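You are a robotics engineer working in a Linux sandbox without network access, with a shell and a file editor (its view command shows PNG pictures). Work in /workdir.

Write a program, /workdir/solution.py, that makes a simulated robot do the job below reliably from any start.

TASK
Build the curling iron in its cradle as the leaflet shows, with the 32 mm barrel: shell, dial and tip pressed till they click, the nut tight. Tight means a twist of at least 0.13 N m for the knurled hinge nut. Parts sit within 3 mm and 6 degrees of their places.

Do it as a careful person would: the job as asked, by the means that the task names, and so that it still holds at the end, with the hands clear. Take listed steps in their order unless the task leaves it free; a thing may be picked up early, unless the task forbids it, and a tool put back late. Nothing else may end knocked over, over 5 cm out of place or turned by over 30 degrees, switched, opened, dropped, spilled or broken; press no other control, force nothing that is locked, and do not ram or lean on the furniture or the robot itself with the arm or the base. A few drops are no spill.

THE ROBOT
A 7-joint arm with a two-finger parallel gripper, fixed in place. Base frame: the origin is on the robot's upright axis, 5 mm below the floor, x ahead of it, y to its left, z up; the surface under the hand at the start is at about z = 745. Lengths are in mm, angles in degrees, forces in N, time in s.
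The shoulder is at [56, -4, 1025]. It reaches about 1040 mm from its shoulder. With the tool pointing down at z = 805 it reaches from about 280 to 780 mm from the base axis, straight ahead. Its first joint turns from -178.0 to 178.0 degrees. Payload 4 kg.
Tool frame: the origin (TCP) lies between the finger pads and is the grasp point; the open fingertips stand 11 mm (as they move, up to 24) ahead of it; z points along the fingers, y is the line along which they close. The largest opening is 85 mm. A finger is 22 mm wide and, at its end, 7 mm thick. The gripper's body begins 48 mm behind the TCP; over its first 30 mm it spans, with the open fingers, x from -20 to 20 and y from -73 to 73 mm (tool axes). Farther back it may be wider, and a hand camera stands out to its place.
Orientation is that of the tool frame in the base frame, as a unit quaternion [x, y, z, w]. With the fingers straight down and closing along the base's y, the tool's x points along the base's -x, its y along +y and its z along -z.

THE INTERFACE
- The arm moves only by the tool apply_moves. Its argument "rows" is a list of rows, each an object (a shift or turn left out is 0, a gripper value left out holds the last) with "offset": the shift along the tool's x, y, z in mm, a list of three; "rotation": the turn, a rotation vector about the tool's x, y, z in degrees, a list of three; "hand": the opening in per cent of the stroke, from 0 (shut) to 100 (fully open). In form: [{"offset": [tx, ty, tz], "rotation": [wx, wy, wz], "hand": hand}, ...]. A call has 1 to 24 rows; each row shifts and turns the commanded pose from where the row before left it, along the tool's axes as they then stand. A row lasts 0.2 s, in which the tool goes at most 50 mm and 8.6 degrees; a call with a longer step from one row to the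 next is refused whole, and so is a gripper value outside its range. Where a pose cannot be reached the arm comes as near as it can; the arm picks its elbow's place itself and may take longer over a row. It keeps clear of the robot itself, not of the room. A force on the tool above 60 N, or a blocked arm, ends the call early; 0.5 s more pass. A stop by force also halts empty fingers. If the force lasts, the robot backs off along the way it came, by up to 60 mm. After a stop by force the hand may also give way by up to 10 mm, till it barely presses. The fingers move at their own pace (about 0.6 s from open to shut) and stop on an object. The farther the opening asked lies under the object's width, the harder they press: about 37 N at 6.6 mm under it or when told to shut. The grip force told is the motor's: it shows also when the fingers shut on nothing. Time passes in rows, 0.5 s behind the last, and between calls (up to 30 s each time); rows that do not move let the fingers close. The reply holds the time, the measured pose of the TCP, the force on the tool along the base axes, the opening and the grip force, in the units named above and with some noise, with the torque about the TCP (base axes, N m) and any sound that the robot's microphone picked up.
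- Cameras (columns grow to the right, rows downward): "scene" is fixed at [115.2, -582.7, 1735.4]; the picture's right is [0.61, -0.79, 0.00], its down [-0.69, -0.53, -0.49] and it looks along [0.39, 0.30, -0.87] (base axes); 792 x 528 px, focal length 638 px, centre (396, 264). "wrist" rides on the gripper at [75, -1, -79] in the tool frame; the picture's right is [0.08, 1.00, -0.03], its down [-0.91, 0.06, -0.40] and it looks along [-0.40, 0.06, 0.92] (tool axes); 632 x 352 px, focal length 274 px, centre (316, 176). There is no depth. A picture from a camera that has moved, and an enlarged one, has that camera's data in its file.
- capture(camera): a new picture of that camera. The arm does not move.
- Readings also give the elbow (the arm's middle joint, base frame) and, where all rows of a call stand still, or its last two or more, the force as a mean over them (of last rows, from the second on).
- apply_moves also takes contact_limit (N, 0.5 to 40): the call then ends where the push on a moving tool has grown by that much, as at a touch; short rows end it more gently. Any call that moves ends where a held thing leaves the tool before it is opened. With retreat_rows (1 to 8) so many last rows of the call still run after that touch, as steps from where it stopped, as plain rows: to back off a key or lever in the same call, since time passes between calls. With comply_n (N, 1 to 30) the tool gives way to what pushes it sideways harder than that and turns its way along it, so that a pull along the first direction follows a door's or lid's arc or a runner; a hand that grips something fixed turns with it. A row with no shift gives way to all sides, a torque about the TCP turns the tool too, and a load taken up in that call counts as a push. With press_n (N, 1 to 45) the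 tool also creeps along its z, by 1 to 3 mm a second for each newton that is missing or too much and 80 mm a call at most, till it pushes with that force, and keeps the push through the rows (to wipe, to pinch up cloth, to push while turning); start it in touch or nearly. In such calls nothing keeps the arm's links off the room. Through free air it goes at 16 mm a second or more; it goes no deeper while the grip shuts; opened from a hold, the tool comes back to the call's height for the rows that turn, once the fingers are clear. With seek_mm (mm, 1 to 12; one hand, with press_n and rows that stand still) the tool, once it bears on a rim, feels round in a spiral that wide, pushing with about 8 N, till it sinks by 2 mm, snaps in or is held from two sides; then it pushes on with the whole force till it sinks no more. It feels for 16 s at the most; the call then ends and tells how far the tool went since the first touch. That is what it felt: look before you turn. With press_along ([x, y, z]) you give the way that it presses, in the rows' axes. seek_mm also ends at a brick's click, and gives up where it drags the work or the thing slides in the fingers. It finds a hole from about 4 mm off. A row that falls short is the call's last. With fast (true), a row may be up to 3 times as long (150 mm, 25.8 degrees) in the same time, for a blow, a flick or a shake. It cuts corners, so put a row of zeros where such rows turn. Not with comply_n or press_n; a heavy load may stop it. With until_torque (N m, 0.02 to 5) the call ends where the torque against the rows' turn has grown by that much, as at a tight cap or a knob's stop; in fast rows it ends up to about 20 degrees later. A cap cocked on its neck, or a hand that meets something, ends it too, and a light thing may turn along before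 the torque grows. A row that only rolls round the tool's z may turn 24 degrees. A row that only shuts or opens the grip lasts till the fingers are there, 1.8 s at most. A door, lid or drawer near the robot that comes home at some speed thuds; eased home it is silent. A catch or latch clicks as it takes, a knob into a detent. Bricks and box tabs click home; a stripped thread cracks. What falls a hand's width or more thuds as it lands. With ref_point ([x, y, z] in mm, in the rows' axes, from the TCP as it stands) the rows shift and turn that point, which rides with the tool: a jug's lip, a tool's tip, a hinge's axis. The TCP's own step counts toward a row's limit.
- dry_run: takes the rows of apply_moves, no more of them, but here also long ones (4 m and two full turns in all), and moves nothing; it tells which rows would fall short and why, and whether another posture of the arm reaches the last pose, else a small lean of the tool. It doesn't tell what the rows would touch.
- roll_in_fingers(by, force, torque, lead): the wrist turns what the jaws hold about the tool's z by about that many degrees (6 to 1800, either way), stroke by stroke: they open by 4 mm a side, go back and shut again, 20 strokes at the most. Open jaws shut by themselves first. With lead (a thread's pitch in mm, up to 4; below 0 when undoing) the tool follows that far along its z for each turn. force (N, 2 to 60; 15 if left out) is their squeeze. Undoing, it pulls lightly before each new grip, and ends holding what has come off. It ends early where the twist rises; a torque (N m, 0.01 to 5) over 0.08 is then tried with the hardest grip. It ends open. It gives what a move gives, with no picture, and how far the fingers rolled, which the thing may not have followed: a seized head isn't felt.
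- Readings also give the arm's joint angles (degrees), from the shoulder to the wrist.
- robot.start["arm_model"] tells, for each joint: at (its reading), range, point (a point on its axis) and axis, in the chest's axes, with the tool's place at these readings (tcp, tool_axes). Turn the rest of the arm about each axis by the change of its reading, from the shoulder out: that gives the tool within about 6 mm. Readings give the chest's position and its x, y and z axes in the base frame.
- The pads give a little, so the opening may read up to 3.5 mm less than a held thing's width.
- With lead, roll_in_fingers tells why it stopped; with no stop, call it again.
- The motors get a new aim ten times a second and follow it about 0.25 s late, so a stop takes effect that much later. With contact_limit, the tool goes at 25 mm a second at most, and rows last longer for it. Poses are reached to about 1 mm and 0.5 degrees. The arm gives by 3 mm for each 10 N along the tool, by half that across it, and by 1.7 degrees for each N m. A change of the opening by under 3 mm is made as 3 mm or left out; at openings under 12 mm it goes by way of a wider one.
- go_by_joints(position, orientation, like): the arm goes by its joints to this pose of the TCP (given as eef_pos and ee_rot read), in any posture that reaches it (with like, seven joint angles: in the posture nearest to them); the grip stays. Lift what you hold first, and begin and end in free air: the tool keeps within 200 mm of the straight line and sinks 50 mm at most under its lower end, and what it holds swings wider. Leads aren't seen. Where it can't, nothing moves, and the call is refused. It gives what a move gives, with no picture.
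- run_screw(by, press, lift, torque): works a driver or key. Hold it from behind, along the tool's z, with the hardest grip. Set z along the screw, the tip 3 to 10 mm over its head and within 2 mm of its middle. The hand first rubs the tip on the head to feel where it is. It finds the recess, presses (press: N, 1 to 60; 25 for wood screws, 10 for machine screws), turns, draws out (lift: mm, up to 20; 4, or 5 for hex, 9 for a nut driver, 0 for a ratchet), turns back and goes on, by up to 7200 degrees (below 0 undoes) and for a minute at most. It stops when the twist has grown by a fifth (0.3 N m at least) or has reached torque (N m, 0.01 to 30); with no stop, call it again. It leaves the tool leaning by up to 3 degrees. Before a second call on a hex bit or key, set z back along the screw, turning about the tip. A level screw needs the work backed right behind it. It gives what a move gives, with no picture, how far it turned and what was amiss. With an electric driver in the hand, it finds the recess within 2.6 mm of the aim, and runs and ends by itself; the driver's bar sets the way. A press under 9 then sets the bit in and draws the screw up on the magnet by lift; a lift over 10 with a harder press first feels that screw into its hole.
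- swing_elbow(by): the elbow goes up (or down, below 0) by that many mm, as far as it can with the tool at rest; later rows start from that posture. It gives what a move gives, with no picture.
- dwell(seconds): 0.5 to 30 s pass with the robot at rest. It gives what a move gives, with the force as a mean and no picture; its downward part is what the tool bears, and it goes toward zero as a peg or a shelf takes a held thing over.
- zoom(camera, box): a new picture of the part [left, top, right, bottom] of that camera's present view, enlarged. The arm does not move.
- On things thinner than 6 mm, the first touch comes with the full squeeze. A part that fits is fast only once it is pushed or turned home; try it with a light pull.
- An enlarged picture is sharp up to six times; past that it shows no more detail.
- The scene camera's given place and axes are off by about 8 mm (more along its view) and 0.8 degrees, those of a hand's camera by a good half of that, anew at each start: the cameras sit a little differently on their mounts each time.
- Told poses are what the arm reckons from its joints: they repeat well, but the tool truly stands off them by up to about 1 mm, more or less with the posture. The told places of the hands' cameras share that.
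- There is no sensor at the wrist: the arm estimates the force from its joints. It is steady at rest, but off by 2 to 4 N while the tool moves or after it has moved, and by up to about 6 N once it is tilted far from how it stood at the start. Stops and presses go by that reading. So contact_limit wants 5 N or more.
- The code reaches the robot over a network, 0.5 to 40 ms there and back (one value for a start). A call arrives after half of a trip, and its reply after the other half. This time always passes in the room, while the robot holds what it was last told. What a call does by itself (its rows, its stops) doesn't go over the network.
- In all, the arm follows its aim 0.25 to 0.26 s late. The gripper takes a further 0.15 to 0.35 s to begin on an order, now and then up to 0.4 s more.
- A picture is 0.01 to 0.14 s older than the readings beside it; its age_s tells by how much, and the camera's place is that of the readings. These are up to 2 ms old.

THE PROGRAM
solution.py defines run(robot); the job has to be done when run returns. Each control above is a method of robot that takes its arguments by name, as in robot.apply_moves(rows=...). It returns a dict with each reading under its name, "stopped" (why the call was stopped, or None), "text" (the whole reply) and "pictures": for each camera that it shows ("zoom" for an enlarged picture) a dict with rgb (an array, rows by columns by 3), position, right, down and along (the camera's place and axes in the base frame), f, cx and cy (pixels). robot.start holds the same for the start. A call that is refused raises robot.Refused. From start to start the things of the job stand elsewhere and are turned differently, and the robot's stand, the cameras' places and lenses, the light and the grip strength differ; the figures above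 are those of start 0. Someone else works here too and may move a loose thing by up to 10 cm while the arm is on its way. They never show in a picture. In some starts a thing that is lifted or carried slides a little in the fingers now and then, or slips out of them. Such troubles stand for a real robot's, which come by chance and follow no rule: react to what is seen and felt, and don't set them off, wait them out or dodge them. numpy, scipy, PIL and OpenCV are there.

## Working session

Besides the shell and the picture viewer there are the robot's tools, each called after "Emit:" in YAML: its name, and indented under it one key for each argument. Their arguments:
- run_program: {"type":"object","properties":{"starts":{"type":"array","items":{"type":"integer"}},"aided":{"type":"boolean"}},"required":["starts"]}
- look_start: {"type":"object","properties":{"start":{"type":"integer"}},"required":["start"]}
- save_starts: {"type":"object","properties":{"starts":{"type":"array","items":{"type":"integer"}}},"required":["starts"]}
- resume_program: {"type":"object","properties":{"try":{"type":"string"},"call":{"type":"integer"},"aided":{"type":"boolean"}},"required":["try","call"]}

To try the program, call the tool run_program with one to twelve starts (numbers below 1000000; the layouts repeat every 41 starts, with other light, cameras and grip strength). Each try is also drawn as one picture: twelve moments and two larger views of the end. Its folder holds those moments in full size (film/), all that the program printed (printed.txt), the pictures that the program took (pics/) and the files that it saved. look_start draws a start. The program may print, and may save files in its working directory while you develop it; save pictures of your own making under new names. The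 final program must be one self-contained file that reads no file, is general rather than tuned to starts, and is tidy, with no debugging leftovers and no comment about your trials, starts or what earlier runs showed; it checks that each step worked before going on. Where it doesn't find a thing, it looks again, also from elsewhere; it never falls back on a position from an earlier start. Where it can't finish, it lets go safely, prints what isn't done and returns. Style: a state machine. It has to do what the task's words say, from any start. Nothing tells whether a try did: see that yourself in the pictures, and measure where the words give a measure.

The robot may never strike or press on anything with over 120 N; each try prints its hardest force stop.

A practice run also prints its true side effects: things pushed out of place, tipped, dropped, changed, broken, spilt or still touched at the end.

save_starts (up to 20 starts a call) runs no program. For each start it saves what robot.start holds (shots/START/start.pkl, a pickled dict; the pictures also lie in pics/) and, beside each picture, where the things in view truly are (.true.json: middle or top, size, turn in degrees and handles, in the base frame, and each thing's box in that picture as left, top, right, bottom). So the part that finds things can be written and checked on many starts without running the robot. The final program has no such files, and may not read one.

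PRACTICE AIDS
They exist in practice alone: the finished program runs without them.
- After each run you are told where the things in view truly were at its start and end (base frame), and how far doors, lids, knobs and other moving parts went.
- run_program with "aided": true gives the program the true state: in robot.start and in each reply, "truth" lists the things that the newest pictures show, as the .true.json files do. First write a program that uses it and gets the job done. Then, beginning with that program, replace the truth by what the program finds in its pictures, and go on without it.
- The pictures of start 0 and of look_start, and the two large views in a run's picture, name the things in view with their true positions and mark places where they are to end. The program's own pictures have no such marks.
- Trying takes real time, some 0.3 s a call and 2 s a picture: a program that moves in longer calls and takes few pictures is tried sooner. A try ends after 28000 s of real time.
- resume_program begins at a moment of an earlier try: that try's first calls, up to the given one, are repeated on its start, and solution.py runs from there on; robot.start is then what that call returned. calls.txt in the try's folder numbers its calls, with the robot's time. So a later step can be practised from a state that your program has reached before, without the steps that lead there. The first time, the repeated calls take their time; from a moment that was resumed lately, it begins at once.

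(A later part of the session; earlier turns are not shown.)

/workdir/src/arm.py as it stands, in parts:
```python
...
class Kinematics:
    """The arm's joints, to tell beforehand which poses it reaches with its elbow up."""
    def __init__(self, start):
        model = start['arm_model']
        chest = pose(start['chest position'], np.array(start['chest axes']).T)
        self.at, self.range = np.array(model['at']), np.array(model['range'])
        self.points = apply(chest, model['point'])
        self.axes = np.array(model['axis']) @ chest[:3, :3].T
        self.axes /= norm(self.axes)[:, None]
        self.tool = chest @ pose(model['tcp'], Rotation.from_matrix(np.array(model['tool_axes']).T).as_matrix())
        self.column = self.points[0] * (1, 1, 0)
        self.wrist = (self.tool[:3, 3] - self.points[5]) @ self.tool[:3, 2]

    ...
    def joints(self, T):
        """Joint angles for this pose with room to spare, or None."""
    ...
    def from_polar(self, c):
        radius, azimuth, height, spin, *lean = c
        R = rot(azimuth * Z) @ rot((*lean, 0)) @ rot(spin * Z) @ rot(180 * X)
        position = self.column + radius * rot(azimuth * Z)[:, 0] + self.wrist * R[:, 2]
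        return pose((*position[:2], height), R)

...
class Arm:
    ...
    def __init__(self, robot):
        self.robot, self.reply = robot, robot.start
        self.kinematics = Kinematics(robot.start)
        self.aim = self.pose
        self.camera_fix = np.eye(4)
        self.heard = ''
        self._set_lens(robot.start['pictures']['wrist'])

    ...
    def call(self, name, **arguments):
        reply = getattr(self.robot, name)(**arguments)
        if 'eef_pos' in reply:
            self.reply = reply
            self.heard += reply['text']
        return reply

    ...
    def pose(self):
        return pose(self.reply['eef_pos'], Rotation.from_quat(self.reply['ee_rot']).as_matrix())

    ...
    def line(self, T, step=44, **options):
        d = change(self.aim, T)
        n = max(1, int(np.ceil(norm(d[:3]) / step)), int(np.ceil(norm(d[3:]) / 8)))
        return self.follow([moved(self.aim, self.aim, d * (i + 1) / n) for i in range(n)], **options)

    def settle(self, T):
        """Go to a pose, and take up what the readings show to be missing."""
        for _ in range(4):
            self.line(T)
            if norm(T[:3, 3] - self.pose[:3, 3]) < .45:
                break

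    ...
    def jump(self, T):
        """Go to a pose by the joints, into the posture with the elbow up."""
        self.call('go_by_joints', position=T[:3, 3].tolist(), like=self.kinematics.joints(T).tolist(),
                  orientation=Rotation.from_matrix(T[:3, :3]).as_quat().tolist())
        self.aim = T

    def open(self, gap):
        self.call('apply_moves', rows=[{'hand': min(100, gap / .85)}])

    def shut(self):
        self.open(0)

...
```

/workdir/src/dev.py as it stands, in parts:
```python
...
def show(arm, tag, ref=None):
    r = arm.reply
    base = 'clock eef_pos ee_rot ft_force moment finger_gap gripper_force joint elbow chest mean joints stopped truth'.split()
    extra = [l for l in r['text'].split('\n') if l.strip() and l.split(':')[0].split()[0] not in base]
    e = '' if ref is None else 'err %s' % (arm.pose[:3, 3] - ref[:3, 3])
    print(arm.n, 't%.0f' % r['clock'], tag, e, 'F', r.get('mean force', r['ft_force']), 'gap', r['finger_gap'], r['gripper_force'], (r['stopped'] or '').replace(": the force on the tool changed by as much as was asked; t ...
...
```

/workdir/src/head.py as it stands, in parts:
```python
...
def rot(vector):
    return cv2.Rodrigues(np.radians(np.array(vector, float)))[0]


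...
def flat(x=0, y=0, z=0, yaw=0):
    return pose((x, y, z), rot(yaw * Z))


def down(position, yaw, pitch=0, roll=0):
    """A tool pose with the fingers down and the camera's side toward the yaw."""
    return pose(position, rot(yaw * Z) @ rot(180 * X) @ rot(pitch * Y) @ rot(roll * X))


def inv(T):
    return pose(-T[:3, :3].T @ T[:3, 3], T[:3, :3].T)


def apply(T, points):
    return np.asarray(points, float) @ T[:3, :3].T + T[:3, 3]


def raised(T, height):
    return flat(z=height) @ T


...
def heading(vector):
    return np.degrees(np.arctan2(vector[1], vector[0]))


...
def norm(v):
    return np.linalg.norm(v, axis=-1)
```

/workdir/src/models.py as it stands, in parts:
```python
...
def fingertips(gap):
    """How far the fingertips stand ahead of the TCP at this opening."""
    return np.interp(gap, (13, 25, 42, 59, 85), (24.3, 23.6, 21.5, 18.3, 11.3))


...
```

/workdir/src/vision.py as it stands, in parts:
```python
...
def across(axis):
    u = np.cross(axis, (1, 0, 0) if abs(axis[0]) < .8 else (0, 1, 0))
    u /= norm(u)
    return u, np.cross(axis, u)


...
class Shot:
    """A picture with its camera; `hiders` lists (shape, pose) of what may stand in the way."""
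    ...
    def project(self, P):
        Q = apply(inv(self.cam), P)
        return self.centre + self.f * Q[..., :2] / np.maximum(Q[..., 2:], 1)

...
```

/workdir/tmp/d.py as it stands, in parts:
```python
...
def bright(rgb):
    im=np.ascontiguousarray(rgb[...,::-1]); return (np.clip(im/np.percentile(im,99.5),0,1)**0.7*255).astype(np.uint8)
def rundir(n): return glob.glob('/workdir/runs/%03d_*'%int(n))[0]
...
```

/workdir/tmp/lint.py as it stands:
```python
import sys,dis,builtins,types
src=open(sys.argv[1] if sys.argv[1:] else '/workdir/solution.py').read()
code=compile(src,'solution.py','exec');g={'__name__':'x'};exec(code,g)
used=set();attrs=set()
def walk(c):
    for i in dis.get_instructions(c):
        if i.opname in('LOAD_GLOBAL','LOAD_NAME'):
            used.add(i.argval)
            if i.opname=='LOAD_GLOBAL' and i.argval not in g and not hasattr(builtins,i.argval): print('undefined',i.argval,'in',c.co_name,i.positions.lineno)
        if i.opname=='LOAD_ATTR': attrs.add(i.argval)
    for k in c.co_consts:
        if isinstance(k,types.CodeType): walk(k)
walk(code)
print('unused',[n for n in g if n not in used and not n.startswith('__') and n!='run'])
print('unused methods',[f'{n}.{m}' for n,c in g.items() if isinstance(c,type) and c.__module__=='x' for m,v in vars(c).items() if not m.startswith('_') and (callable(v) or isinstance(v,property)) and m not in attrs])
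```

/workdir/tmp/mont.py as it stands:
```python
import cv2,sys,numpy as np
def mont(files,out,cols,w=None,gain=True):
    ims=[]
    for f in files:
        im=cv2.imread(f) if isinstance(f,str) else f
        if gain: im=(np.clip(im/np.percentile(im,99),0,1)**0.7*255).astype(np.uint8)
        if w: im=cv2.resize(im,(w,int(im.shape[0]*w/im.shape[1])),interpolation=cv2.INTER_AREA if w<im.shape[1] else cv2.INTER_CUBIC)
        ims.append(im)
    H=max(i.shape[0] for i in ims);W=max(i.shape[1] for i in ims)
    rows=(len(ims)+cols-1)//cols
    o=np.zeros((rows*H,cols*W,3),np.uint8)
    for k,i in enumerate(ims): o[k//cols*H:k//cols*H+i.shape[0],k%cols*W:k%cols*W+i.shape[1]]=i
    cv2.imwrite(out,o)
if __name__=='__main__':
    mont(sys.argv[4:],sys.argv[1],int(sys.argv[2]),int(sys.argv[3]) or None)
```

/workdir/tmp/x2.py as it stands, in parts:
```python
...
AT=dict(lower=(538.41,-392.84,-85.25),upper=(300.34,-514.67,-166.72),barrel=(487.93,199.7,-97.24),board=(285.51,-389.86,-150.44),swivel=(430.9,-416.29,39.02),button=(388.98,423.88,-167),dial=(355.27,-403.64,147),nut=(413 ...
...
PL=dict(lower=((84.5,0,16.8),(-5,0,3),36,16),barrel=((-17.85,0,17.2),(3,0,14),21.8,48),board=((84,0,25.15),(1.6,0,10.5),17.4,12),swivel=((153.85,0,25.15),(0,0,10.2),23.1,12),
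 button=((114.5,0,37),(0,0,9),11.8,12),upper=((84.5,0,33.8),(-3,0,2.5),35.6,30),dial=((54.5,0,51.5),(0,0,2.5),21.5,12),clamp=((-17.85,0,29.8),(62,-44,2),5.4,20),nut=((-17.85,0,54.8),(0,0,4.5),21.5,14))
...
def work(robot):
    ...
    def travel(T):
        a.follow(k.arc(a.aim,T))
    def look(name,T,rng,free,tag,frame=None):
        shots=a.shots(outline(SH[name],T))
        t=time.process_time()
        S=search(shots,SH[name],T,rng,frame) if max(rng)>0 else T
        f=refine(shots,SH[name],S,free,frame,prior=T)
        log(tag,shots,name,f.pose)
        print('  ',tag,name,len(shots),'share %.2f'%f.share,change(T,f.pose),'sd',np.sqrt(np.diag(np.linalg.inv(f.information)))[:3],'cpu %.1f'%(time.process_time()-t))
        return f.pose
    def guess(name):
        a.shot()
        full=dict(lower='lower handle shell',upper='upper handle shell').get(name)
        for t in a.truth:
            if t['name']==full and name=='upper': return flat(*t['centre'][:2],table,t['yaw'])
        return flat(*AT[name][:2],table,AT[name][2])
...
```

View /workdir/tmp/a.png

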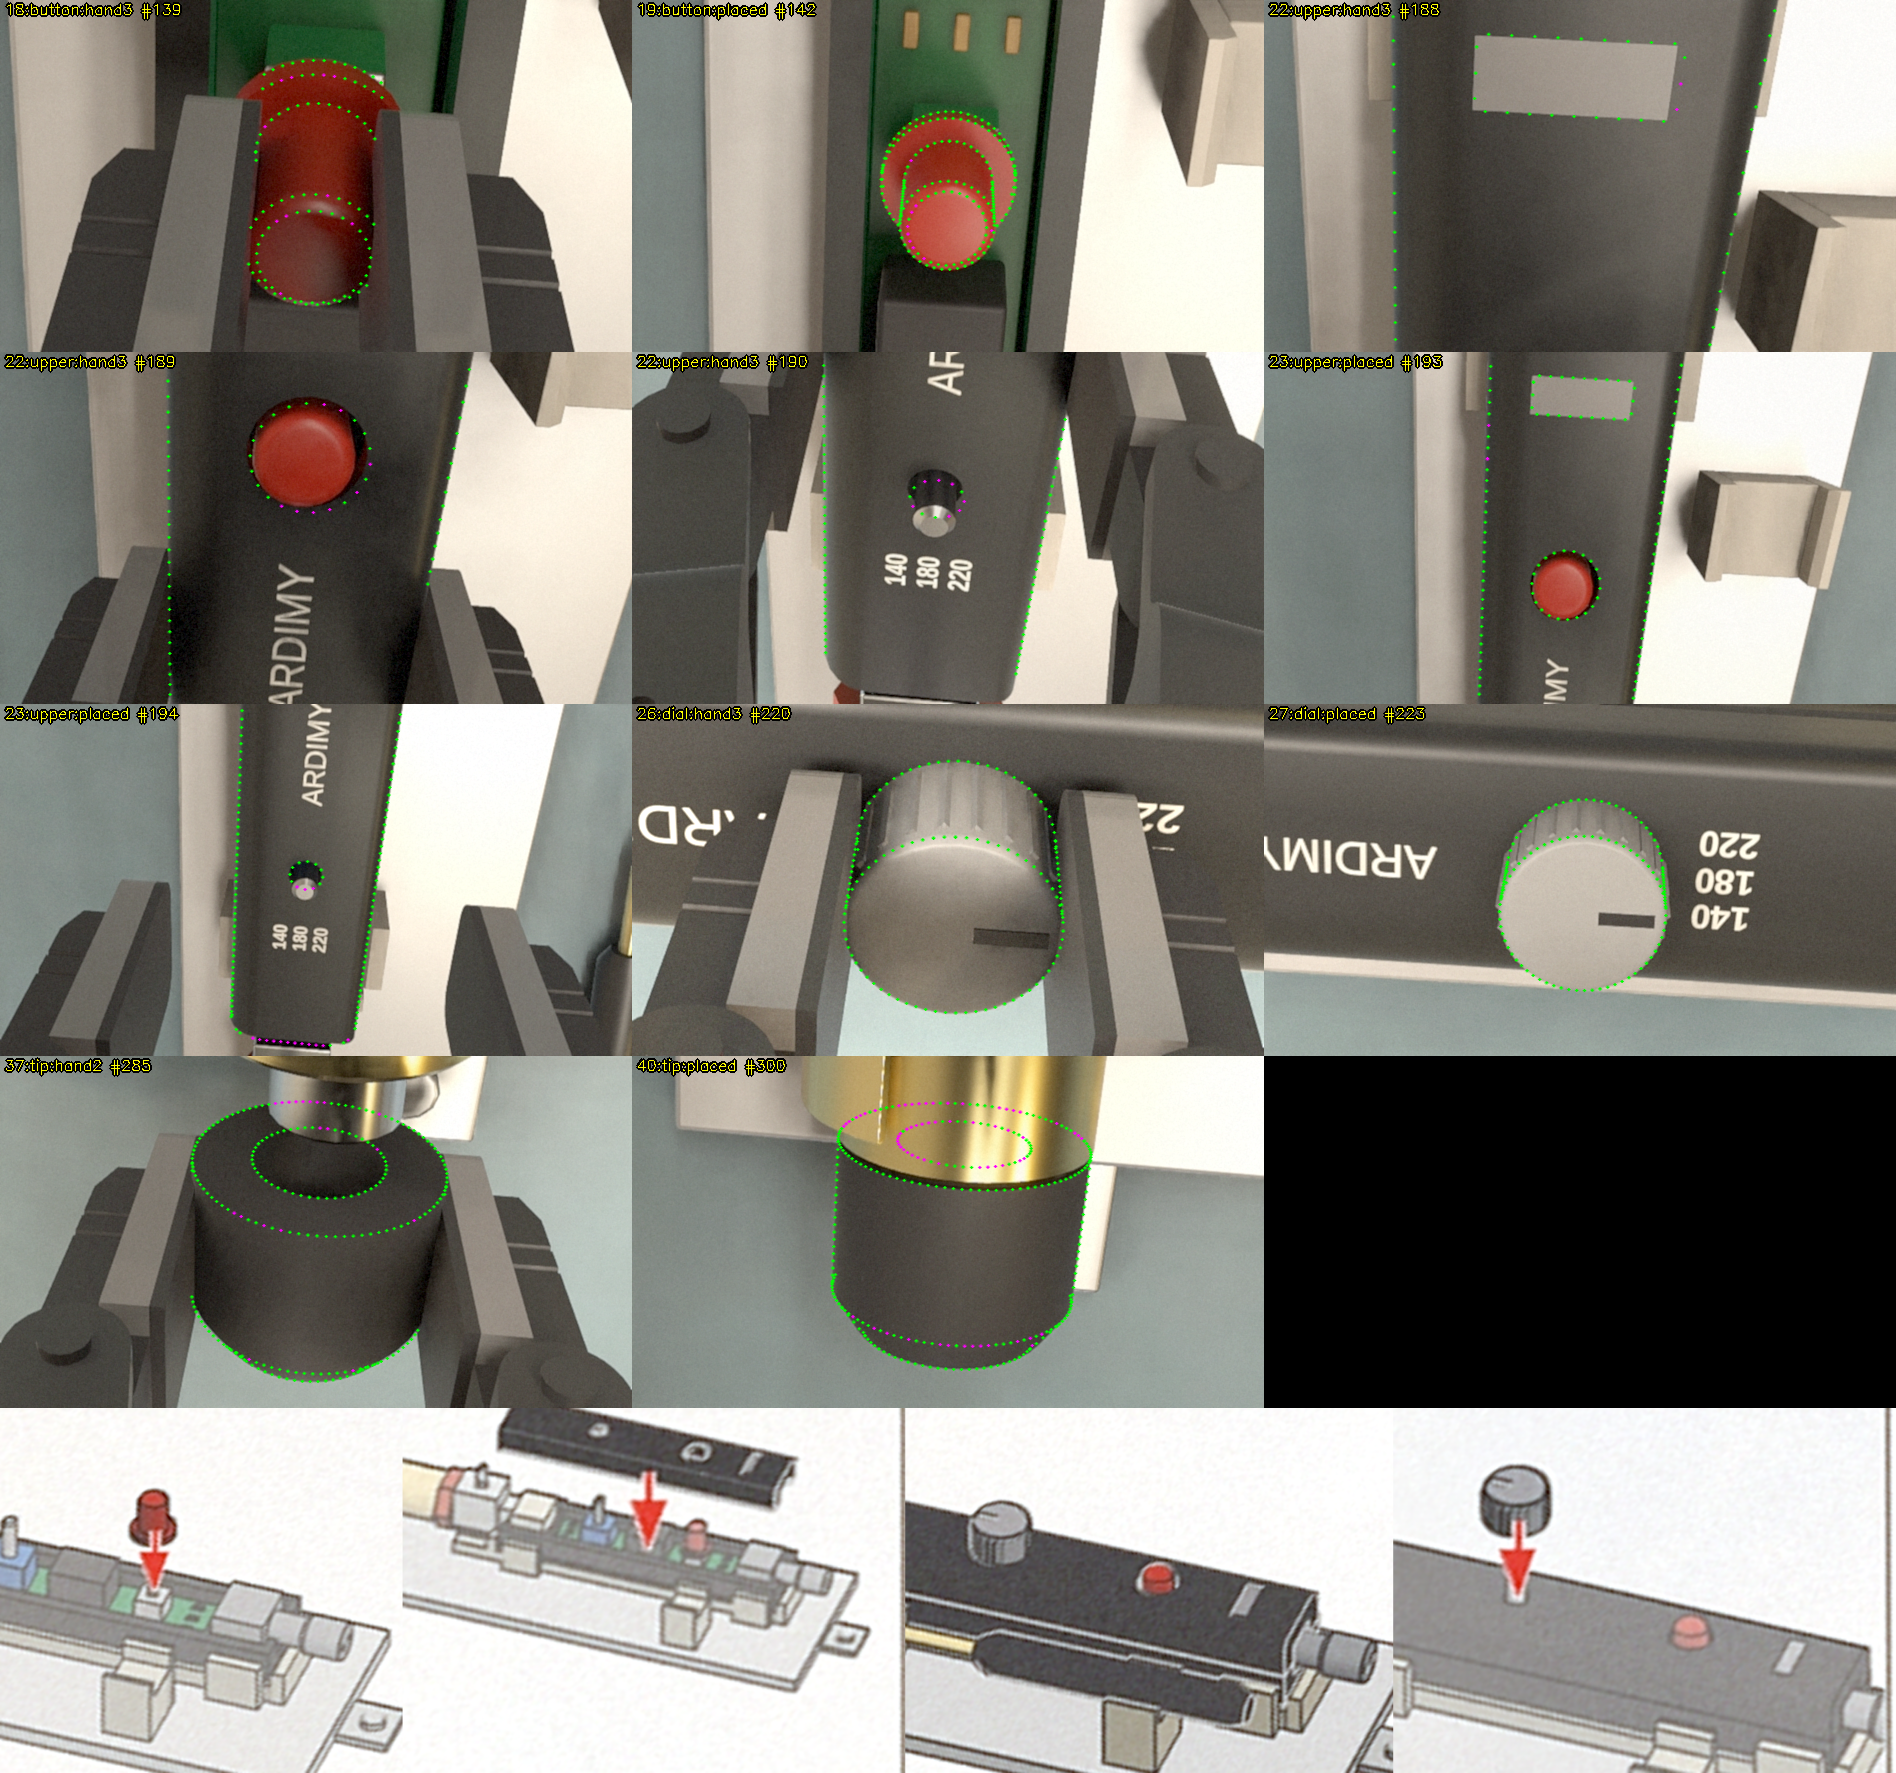

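```bash
cd /workdir; python3 - <<'E'
import pickle
d=pickle.load(open('shots/14/start.pkl','rb'))
p=d['pictures']['scene'];print({k:v for k,v in p.items() if k!='rgb'})
s=open('tmp/x2.py').read()
i=s.index('    def guess(name)')
s=s[:i]+'''    cam=Shot(robot.start['pictures']['scene']);eye=cam.cam[:3,3];out=[]
    for name in ('button','upper','dial'):
        seat,tips,width,entry=PL[name]
        rnd=name in('button','dial','nut')
        T=flat(*AT[name][:2],table,AT[name][2])
        if rnd: T=flat(*AT[name][:2],table,heading(T[:2,3])-90)
        G=down(np.array(tips)+Z*fingertips(width),0)
        a.open(width+14);travel(raised(T@G,100))
        T=look(name,T,(3,3,0,0,0,0 if rnd else 2),(3,3,.3,.05,.05,.001 if rnd else 2),'table')
        a.settle(raised(T@G,25));a.line(T@G,contact_limit=10);a.shut();a.line(raised(T@G,250));show(a,'held')
        P=SHOW;z=(eye-P)/norm(eye-P);u,v=across(z)
        done=False
        for ang in (0,90,180,270):
            V=pose(P,np.array([u,v,z]).T@rot(ang*Z))
            try:
                a.call('go_by_joints',position=P.tolist(),orientation=Rotation.from_matrix(V[:3,:3]).as_quat().tolist());done=True;break
            except robot.Refused as e: print(str(e)[:100])
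        if not done: break
        a.aim=a.pose
        for tilt in ((0,0,0),(0,25,0),(25,0,0)):
            a.line(V@pose(R=rot(tilt)));show(a,'shown')
            for x in ((0,) if rnd else (-50,0,50)):
                c=cam.project(apply(a.pose,(x,0,28)))
                r=a.call('zoom',camera='scene',box=[int(c[0]-60),int(c[1]-40),int(c[0]+60),int(c[1]+40)])
                out.append((name,r['pictures']['zoom'],a.pose,inv(G)))
        a.jump(raised(T@G,250));a.line(raised(T@G,20));a.line(raised(T@G,-2),contact_limit=7);a.open(width+14);a.line(raised(T@G,120))
        pickle.dump(out,open('under.pkl','wb'))
'''
import numpy as np
eye=np.array(p['position']);al=np.array(p['along'])
for t in (400,500,600,700,800): print(t,eye+t*al)
open('tmp/x3.py','w').write(s)
E
```

```text
{'position': array([ 120.8,  731.1, 1539.3]), 'right': array([-0.9289, -0.3703,  0.    ]), 'down': array([-0.2549,  0.6392, -0.7255]), 'along': array([ 0.2687, -0.674 , -0.6882]), 'f': 533.8, 'cx': 396.0, 'cy': 264.0, 'age_s': 0.053}
400 [ 228.28  461.5  1264.02]
500 [ 255.15  394.1  1195.2 ]
600 [ 282.02  326.7  1126.38]
700 [ 308.89  259.3  1057.56]
800 [335.76 191.9  988.74]
```

```bash
cd /workdir; sed -i 's/P=SHOW/P=np.array([330.,280,1230])/' tmp/x3.py; cat src/head.py src/vision.py src/models.py src/arm.py src/dev.py tmp/x3.py > solution.py; python3 tmp/lint.py
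```

```text
unused ['re', 'dataclass', 'field', 'wrap', 'leaflet_shape', 'xyy']
unused methods ['Shot.at_height', 'Arm.push', 'Arm.raise_elbow']
```

Emit:
run_program:
  starts: [14]
  aided: true

```text
start 14: the program ran to its end; ended at 18 s after 15 calls; force stops 0; side effects: mi button is still touched; picture: runs/013_start14/film.png
truly, at the start (base frame, mm): lower handle shell middle [537.0, -378.0, 763.0], turned -85.0 degrees; medium barrel middle [494.0, 256.0, 755.0], turned 84.0 degrees; control board middle [286.0, -389.0, 756.0], turned -150.0 degrees; cord swivel middle [443.0, -406.0, 747.0], turned 39.0 degrees; power button middle [388.0, 424.0, 748.0], turned -167.0 degrees; iron clamp middle [385.0, -132.0, 752.0], turned 91.0 degrees; upper handle shell middle [301.0, -514.0, 747.0], turned -167.0 degrees; heat dial middle [355.0, -403.0, 745.0], turned 147.0 degrees; knurled hinge nut middle [413.0, 93.0, 745.0], turned 130.0 degrees; cool tip middle [398.0, 364.0, 754.0], turned 175.0 degrees; leaflet middle [785.0, -172.0, 871.0], turned -102.0 degrees
truly, at the end (base frame, mm): lower handle shell middle [537.0, -378.0, 763.0], turned -85.0 degrees; medium barrel middle [494.0, 256.0, 755.0], turned 84.0 degrees; control board middle [286.0, -389.0, 756.0], turned -150.0 degrees; cord swivel middle [443.0, -406.0, 747.0], turned 39.0 degrees; power button middle [389.0, 424.0, 997.0], turned -168.0 degrees; iron clamp middle [385.0, -132.0, 752.0], turned 91.0 degrees; upper handle shell middle [301.0, -514.0, 747.0], turned -167.0 degrees; heat dial middle [355.0, -403.0, 745.0], turned 147.0 degrees; knurled hinge nut middle [413.0, 93.0, 745.0], turned 130.0 degrees; cool tip middle [398.0, 364.0,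 754.0], turned 175.0 degrees; thin barrel middle [440.0, 269.0, 753.0], turned 83.0 degrees; thick barrel middle [635.0, 271.0, 758.0], turned 59.0 degrees
   table button 1 share 0.99 [ 0.07 -0.05 -0.04  0.    0.   -0.  ] sd [0.12 0.05 0.29] cpu 0.0
11 t18 held  F [0.9, -0.2, 4.4] gap 12.2 68.5  
it found no way there; nothing moved
it found no way there; nothing moved
it found no way there; nothing moved
it found no way there; nothing moved
```

```bash
cd /workdir; python3 - <<'E'
s=open('tmp/x3.py').read()
i=s.index('        P=np.array([330.');j=s.index("        for tilt in")
s=s[:i]+'''        travel(k.from_polar((420,40,1050,-90,0,0)));a.call('swing_elbow',by=300)
        travel(k.from_polar((380,78,1100,-90,0,-45)))
        travel(k.from_polar((330,78,1200,-90,0,-90)))
        V=k.from_polar((300,78,1350,-90,0,-128));travel(V);show(a,'up %s'%a.reply['joint angles'],V)
'''+s[j:]
s=s.replace("a.jump(raised(T@G,250));","a.line(V);travel(k.from_polar((330,78,1200,-90,0,-90)));travel(k.from_polar((380,78,1100,-90,0,-45)));travel(k.from_polar((420,40,1050,-90,0,0)));travel(raised(T@G,250));")
s=s.replace("c[0]-60),int(c[1]-40),int(c[0]+60),int(c[1]+40)","c[0]-90),int(c[1]-60),int(c[0]+90),int(c[1]+60)").replace("(0,25,0),(25,0,0)","(0,15,0),(20,0,0)")
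open('tmp/x3.py','w').write(s)
E
cat src/head.py src/vision.py src/models.py src/arm.py src/dev.py tmp/x3.py > solution.py; python3 -c "
exec(open('solution.py').read())
st=pickle.load(open('shots/14/start.pkl','rb'));k=Kinematics(st);cam=Shot(st['pictures']['scene'])
for c in ((420,40,1050,-90,0,0),(380,78,1100,-90,0,-45),(330,78,1200,-90,0,-90),(300,78,1350,-90,0,-128)):
    T=k.from_polar(c);print(T[:3,3],T[:3,2],k.joints(T),cam.project(T[:3,3]),(cam.cam[:3,3]-T[:3,3]))
"
```

```text
[ 381.64  269.96 1050.  ] [-0. -0. -1.] [ 39.71  15.67  -0.18  87.27   0.05  77.05 -89.87] [342.29 258.85] [-260.84  461.14  489.3 ]
[ 184.41  585.75 1100.  ] [ 0.15  0.69 -0.71] [ 77.59  12.13  -0.29  99.78  -0.16  23.09 -89.7 ] [388.76 531.58] [-63.61 145.35 439.3 ]
[ 192.86  625.51 1200.  ] [ 0.21  0.98 -0.  ] [ 77.29  15.9   -0.62 120.98   0.19 -46.88 -89.96] [349.63 527.61] [-72.06 105.59 339.3 ]
[ 172.98  531.99 1350.  ] [0.16 0.77 0.62] [ 78.06  18.11   0.35 129.36   0.17 -95.48 -90.26] [443.92 257.31] [-52.18 199.11 189.3 ]
```

Emit:
run_program:
  starts: [14]
  aided: true

```text
start 14: the program ran to its end; ended at 158 s after 107 calls; force stops 0; side effects: none; picture: runs/014_start14/film.png
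truly, at the start (base frame, mm): lower handle shell middle [537.0, -378.0, 763.0], turned -85.0 degrees; medium barrel middle [494.0, 256.0, 755.0], turned 84.0 degrees; control board middle [286.0, -389.0, 756.0], turned -150.0 degrees; cord swivel middle [443.0, -406.0, 747.0], turned 39.0 degrees; power button middle [388.0, 424.0, 748.0], turned -167.0 degrees; iron clamp middle [385.0, -132.0, 752.0], turned 91.0 degrees; upper handle shell middle [301.0, -514.0, 747.0], turned -167.0 degrees; heat dial middle [355.0, -403.0, 745.0], turned 147.0 degrees; knurled hinge nut middle [413.0, 93.0, 745.0], turned 130.0 degrees; cool tip middle [398.0, 364.0, 754.0], turned 175.0 degrees; leaflet middle [785.0, -172.0, 871.0], turned -102.0 degrees
truly, at the end (base frame, mm): lower handle shell middle [537.0, -378.0, 763.0], turned -85.0 degrees; medium barrel middle [494.0, 256.0, 755.0], turned 84.0 degrees; control board middle [286.0, -389.0, 756.0], turned -150.0 degrees; cord swivel middle [364.0, -444.0, 747.0], turned 30.0 degrees; power button middle [455.0, -362.0, 748.0], turned 82.0 degrees; iron clamp middle [385.0, -132.0, 752.0], turned 91.0 degrees; upper handle shell middle [295.0, -569.0, 747.0], turned -180.0 degrees; heat dial middle [327.0, -400.0, 745.0], turned 137.0 degrees; knurled hinge nut middle [413.0, 93.0, 745.0], turned 130.0 degrees; cool tip middle [398.0, 364.0, 754.0], turned 175.0 degrees
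   table button 1 share 0.99 [ 0.03  0.21 -0.03  0.    0.   -0.  ] sd [0.12 0.05 0.29] cpu 0.0
11 t18 held  F [1.2, -0.2, 2.0] gap 12.2 68.9  
16 t28 up [100.2, 19.0, 27.8, 130.0, -2.2, -94.9, -99.7] err [ 0.92  0.81 -0.2 ] F [2.2, 1.1, -4.3] gap 12.2 68.2  
17 t30 shown  F [0.8, -0.4, -3.5] gap 12.2 69.0  
19 t31 shown  F [2.2, -0.3, -3.7] gap 12.2 68.7  
21 t33 shown  F [1.8, 0.6, -1.2] gap 12.2 68.7  
   table upper 2 share 0.97 [-0.19 -0.25 -0.01 -0.   -0.    0.09] sd [0.27 0.62 0.29] cpu 0.0
45 t63 held  F [-1.6, 0.1, 1.5] gap 0.0 49.6 stopped in row 3: the held thing left the tool; the commanded pose is now the measured one 
51 t82 up [90.8, 18.2, 15.9, 129.8, -1.4, -95.2, -95.4] err [ 0.22  0.11 -0.3 ] F [1.1, -0.4, -5.3] gap 0.0 49.8  
52 t83 shown  F [1.2, 0.2, -5.4] gap 0.0 49.8  
56 t84 shown  F [1.8, 0.6, -2.8] gap 0.0 50.0  
60 t86 shown  F [1.2, 0.6, -1.0] gap 0.0 49.6  
   table dial 1 share 0.57 [-1.28  0.14  0.01  0.    0.    0.  ] sd [0.18 0.1  0.3 ] cpu 0.0
85 t118 held  F [0.9, -1.8, 1.9] gap 0.0 48.6  
90 t134 up [88.7, 18.2, 13.6, 129.8, -0.9, -95.6, -95.0] err [ 0.12  0.01 -0.4 ] F [-0.2, 0.9, -2.8] gap 0.0 48.5  
91 t134 shown  F [-0.1, 0.8, -2.8] gap 0.0 48.2  
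93 t136 shown  F [-0.5, 1.9, -3.7] gap 0.0 49.1  
95 t137 shown  F [-0.4, 1.0, -3.3] gap 0.0 48.6
```

```bash
cd /workdir; python3 - <<'E'
exec(open('tmp/d.py').read())
out=pickle.load(open(rundir(14)+'/under.pkl','rb'))
print([(n,p['rgb'].shape) for n,p,_,_ in out][:3])
mont([bright(p['rgb']) for n,p,_,_ in out],'tmp/a.png',3,w=600,gain=False)
E
```

```text
[('button', (528, 792, 3)), ('button', (528, 792, 3)), ('button', (528, 792, 3))]
```

```bash
cd /workdir; python3 - <<'E'
exec(open('tmp/d.py').read())
out=pickle.load(open(rundir(14)+'/under.pkl','rb'))
a=np.hstack([cv2.resize(bright(p['rgb']),(600,400)) for n,p,_,_ in out[:3]])
f=cv2.imread(rundir(14)+'/film.png')[:600];f=cv2.resize(f,(1800,int(600*1800/f.shape[1])))
cv2.imwrite('tmp/a.png',np.vstack([a,f]))
E
sed -n 20,46p runs/014_start14/calls.txt | tr '\n' ';'
```

```text
20 31.3 s zoom;21 33.2 s apply_moves;22 33.2 s zoom;23 34.1 s apply_moves;24 34.8 s apply_moves;25 35.5 s apply_moves;26 36.2 s apply_moves;27 37.1 s apply_moves;28 37.8 s apply_moves;29 38.5 s apply_moves;30 39.2 s apply_moves;31 40.3 s apply_moves;32 41.5 s apply_moves;33 42.6 s apply_moves;34 48.1 s apply_moves;35 54.0 s apply_moves;36 55.2 s apply_moves;37 55.2 s zoom;38 55.2 s zoom;39 57.3 s apply_moves;40 58.0 s apply_moves;41 58.7 s apply_moves;42 59.4 s apply_moves;43 61.1 s apply_moves;44 62.2 s apply_moves;45 63.2 s apply_moves;46 68.8 s apply_moves;
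```

View /workdir/tmp/a.png

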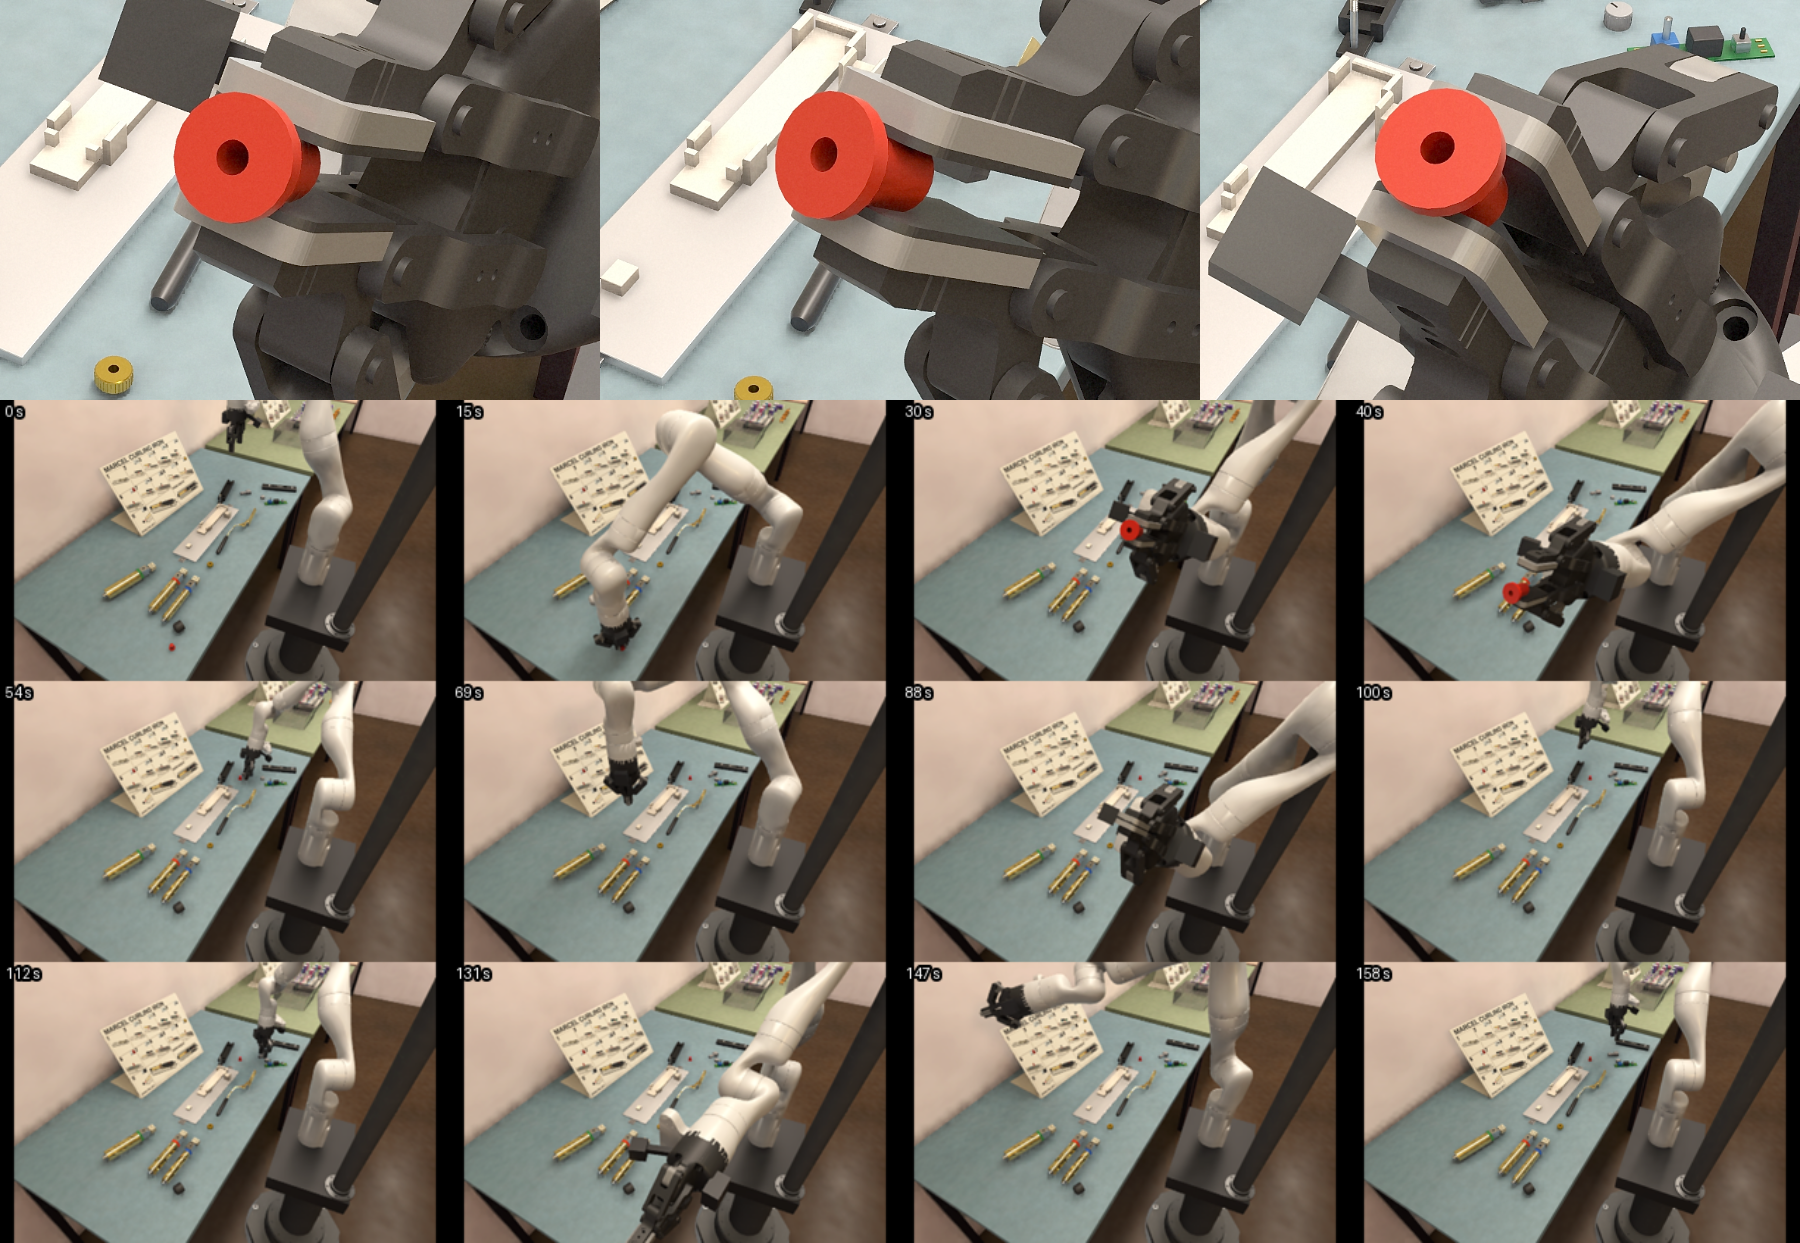

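```bash
cd /workdir; python3 - <<'E'
s=open('tmp/x3.py').read()
s=s.replace("for name in ('button','upper','dial'):","for name in ('upper',):")
i=s.index("        a.line(V);travel(");j=s.index("        pickle.dump(out")
s=s[:i]+"        a.line(V);show(a,'back %s'%a.reply['joint angles']);travel(k.from_polar((330,78,1200,-90,0,-90)));show(a,'back %s'%a.reply['joint angles'])\n"+s[j:]
s=s.replace("c[0]-90),int(c[1]-60),int(c[0]+90),int(c[1]+60)","c[0]-105),int(c[1]-70),int(c[0]+105),int(c[1]+70)").replace("(-50,0,50)","(-45,45)")
open('tmp/x3.py','w').write(s)
E
cat src/head.py src/vision.py src/models.py src/arm.py src/dev.py tmp/x3.py > solution.py
```

```text
(no output)
```

Emit:
run_program:
  starts: [14]
  aided: true

```text
start 14: the program ran to its end; ended at 37 s after 29 calls; force stops 0; side effects: mi upper is still touched; picture: runs/015_start14/film.png
truly, at the start (base frame, mm): lower handle shell middle [537.0, -378.0, 763.0], turned -85.0 degrees; medium barrel middle [494.0, 256.0, 755.0], turned 84.0 degrees; control board middle [286.0, -389.0, 756.0], turned -150.0 degrees; cord swivel middle [443.0, -406.0, 747.0], turned 39.0 degrees; power button middle [388.0, 424.0, 748.0], turned -167.0 degrees; iron clamp middle [385.0, -132.0, 752.0], turned 91.0 degrees; upper handle shell middle [301.0, -514.0, 747.0], turned -167.0 degrees; heat dial middle [355.0, -403.0, 745.0], turned 147.0 degrees; knurled hinge nut middle [413.0, 93.0, 745.0], turned 130.0 degrees; cool tip middle [398.0, 364.0, 754.0], turned 175.0 degrees; leaflet middle [785.0, -172.0, 871.0], turned -102.0 degrees
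truly, at the end (base frame, mm): lower handle shell middle [537.0, -378.0, 763.0], turned -85.0 degrees; medium barrel middle [494.0, 256.0, 755.0], turned 84.0 degrees; cord swivel middle [443.0, -406.0, 747.0], turned 39.0 degrees; power button middle [388.0, 424.0, 748.0], turned -167.0 degrees; upper handle shell middle [178.0, 541.0, 1362.0], turned -12.0 degrees; knurled hinge nut middle [413.0, 93.0, 745.0], turned 130.0 degrees; cool tip middle [398.0, 364.0, 754.0], turned 175.0 degrees
   table upper 2 share 0.99 [ 0.36 -0.51  0.34 -0.   -0.01 -0.04] sd [0.1  0.05 0.21] cpu 0.0
12 t16 held  F [1.8, -1.1, 2.5] gap 35.8 68.1  
18 t31 up [99.9, 19.1, 27.7, 130.0, -2.0, -95.2, -99.9] err [1.22 0.01 0.2 ] F [2.4, -0.4, -3.0] gap 35.8 68.6  
19 t32 shown  F [1.0, 0.0, -2.9] gap 35.8 68.3  
22 t34 shown  F [1.4, 0.1, -6.0] gap 35.8 68.3  
25 t35 shown  F [2.7, -0.2, -3.4] gap 35.8 68.0  
28 t36 back [112.3, 36.7, 48.6, 125.1, -16.6, -110.0, -119.2]  F [-0.4, 0.7, -4.5] gap 35.8 68.5  out of reach, approached as far as the arm can: row 2 (row 2: the arm would meet the robot's body; short by 0.0 mm and 6.0 degrees)
29 t37 back [112.3, 36.7, 48.5, 125.1, -16.6, -110.0, -119.2]  F [-0.5, 0.7, -4.6] gap 35.8 68.4  out of reach, approached as far as the arm can: row 1 (row 1: the arm would meet the robot's body; short by 25.0 mm and 5.0 degrees)
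```

```bash
cd /workdir; python3 - <<'E'
exec(open('tmp/d.py').read())
out=pickle.load(open(rundir(15)+'/under.pkl','rb'))
g=lambda r:(np.clip(r[...,::-1]/200,0,1)**.55*255).astype(np.uint8)
mont([g(p['rgb']) for n,p,_,_ in out],'tmp/a.png',2,gain=False)
E
```

```text
(no output)
```

View /workdir/tmp/a.png

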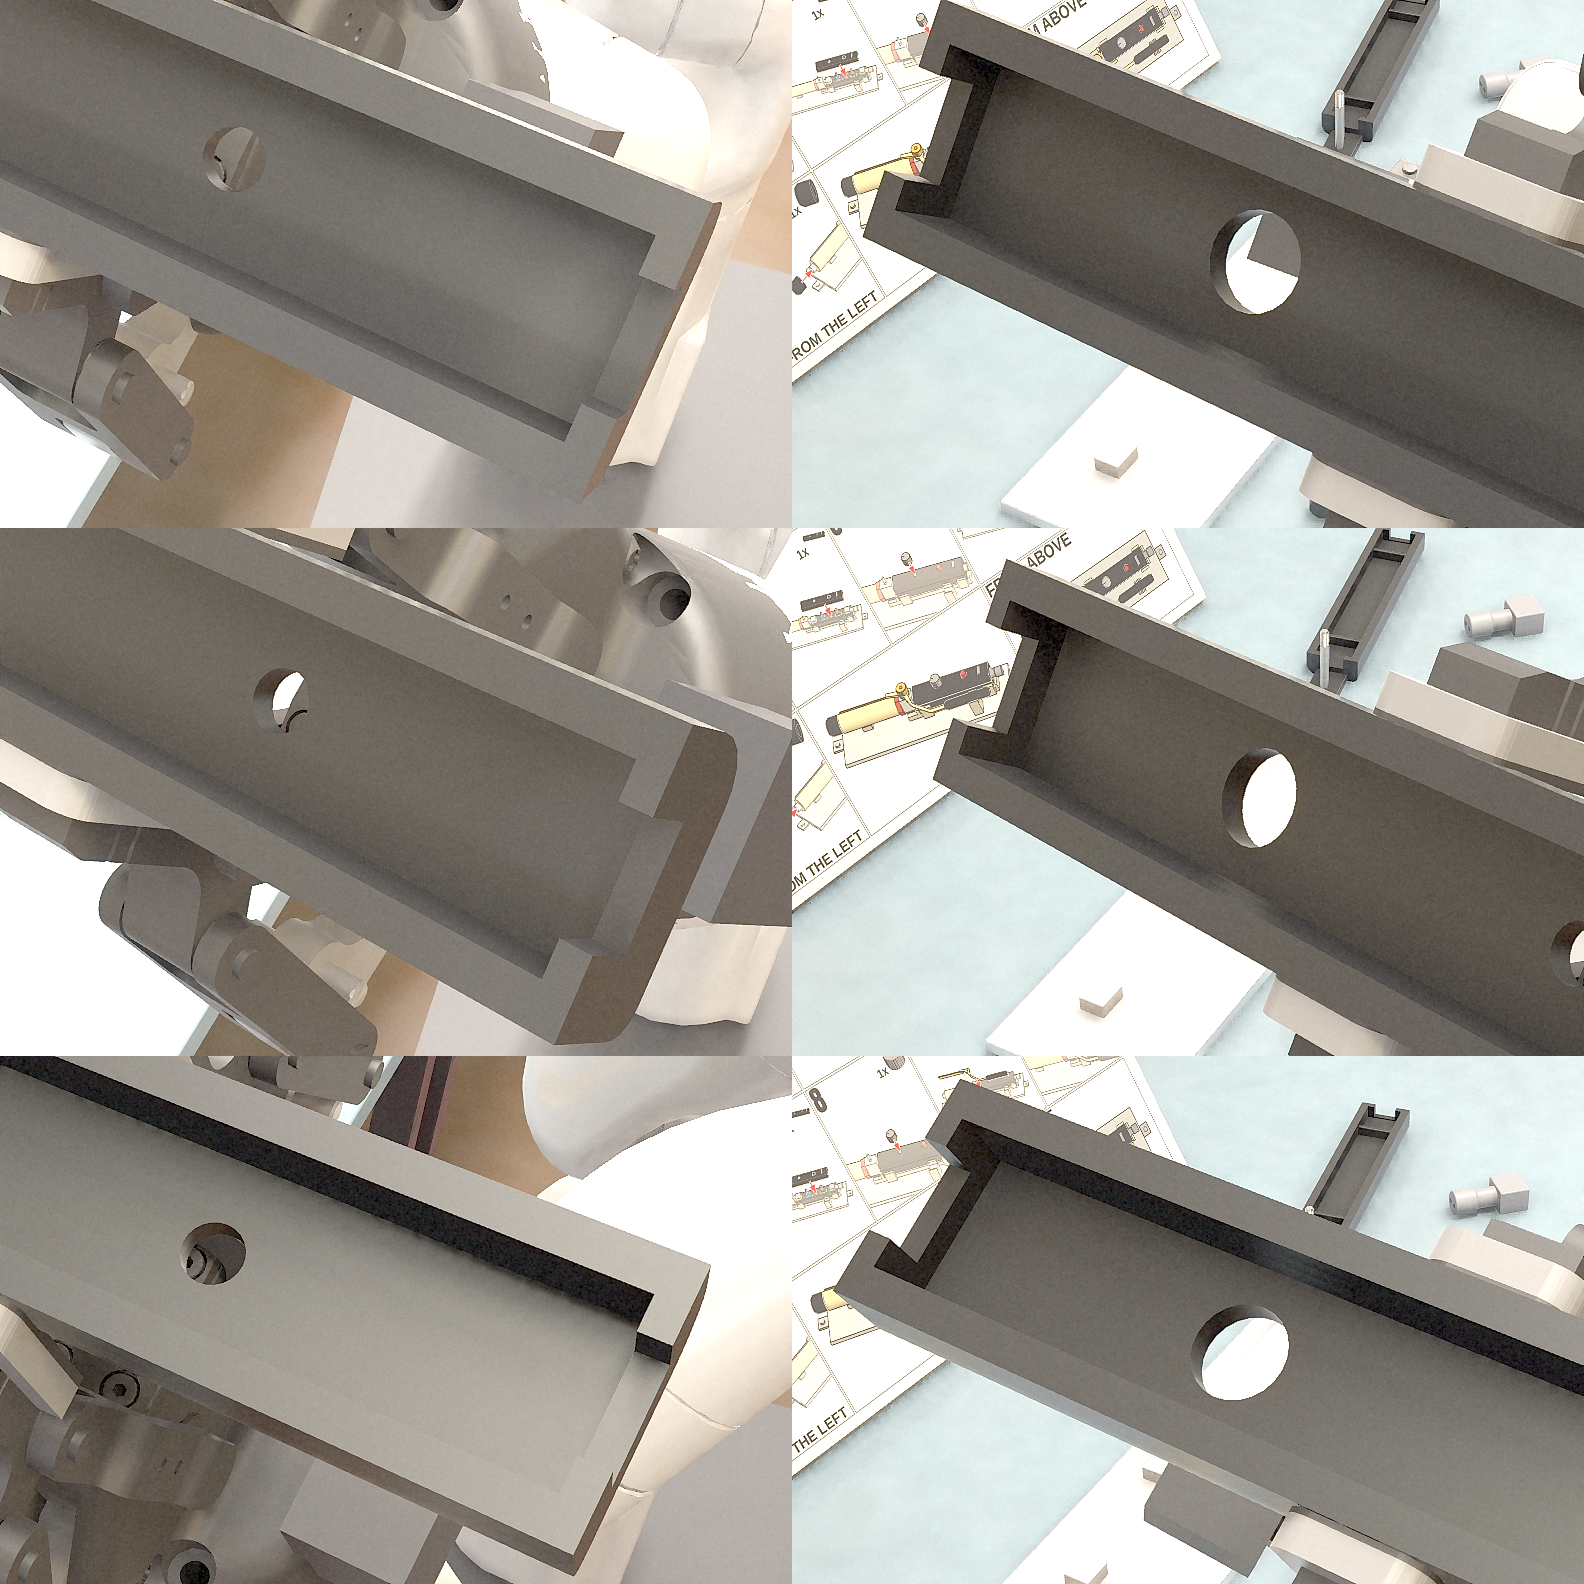

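```bash
cd /workdir; cat > solution.py <<'E'
import numpy as np
def run(robot):
    p0=np.array(robot.start['eef_pos'])
    from scipy.spatial.transform import Rotation
    R=Rotation.from_quat(robot.start['ee_rot']).as_matrix()
    base={'clock','eef_pos','ee_rot','ft_force','moment','finger_gap','gripper_force','joint angles','elbow','chest position','chest axes','text','pictures','stopped','mean force',"joints allow a turn about the tool's z of"}
    def go(tag,name='apply_moves',**k):
        r=getattr(robot,name)(**k);p=(np.array(r['eef_pos'])-p0)@R
        if tag: print(tag,'t',r['clock'],p.round(1),r.get('mean force',r['ft_force']),(r['stopped'] or '')[:18],{k:v for k,v in r.items() if k not in base and 'stopped' not in k})
        return p
    def to(q):
        p=go('',rows=[{'offset':[0,0,-14]}])
        for i in range(2): p=go('',rows=[{'offset':(np.array(q)-p).tolist()}])
        return p
    for o in ((0,0),(1,0),(0,1),(-1,-1)):
        print('start',to((*o,-2.5)).round(1))
        go('touch',rows=[{'offset':[0,0,2]}]*7,contact_limit=6)
        go('seek',rows=[{}]*2,press_n=8,seek_mm=2.5)
    for o in ((0,0),(1,0),(0,1),(-1,-1)):
        print('start',to((*o,-2.5)).round(1))
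        p=go('bear',rows=[{'offset':[0,0,2.5]}]*2)
        last=np.zeros(2)
        pts=[r*np.array([np.cos(a),np.sin(a)]) for r,n in((.7,8),(1.4,16),(2.1,20)) for a in np.arange(n)*2*np.pi/n]
        for i in range(0,len(pts),2):
            if p[2]>1.6: break
            rows=[]
            for q in pts[i:i+2]: rows.append({'offset':[*(q-last),0]});last=q
            p=go(' slide %s'%last.round(1),rows=rows)
        go('down',rows=[{'offset':[0,0,2]}]*7,contact_limit=6)
E
```

```text
(no output)
```

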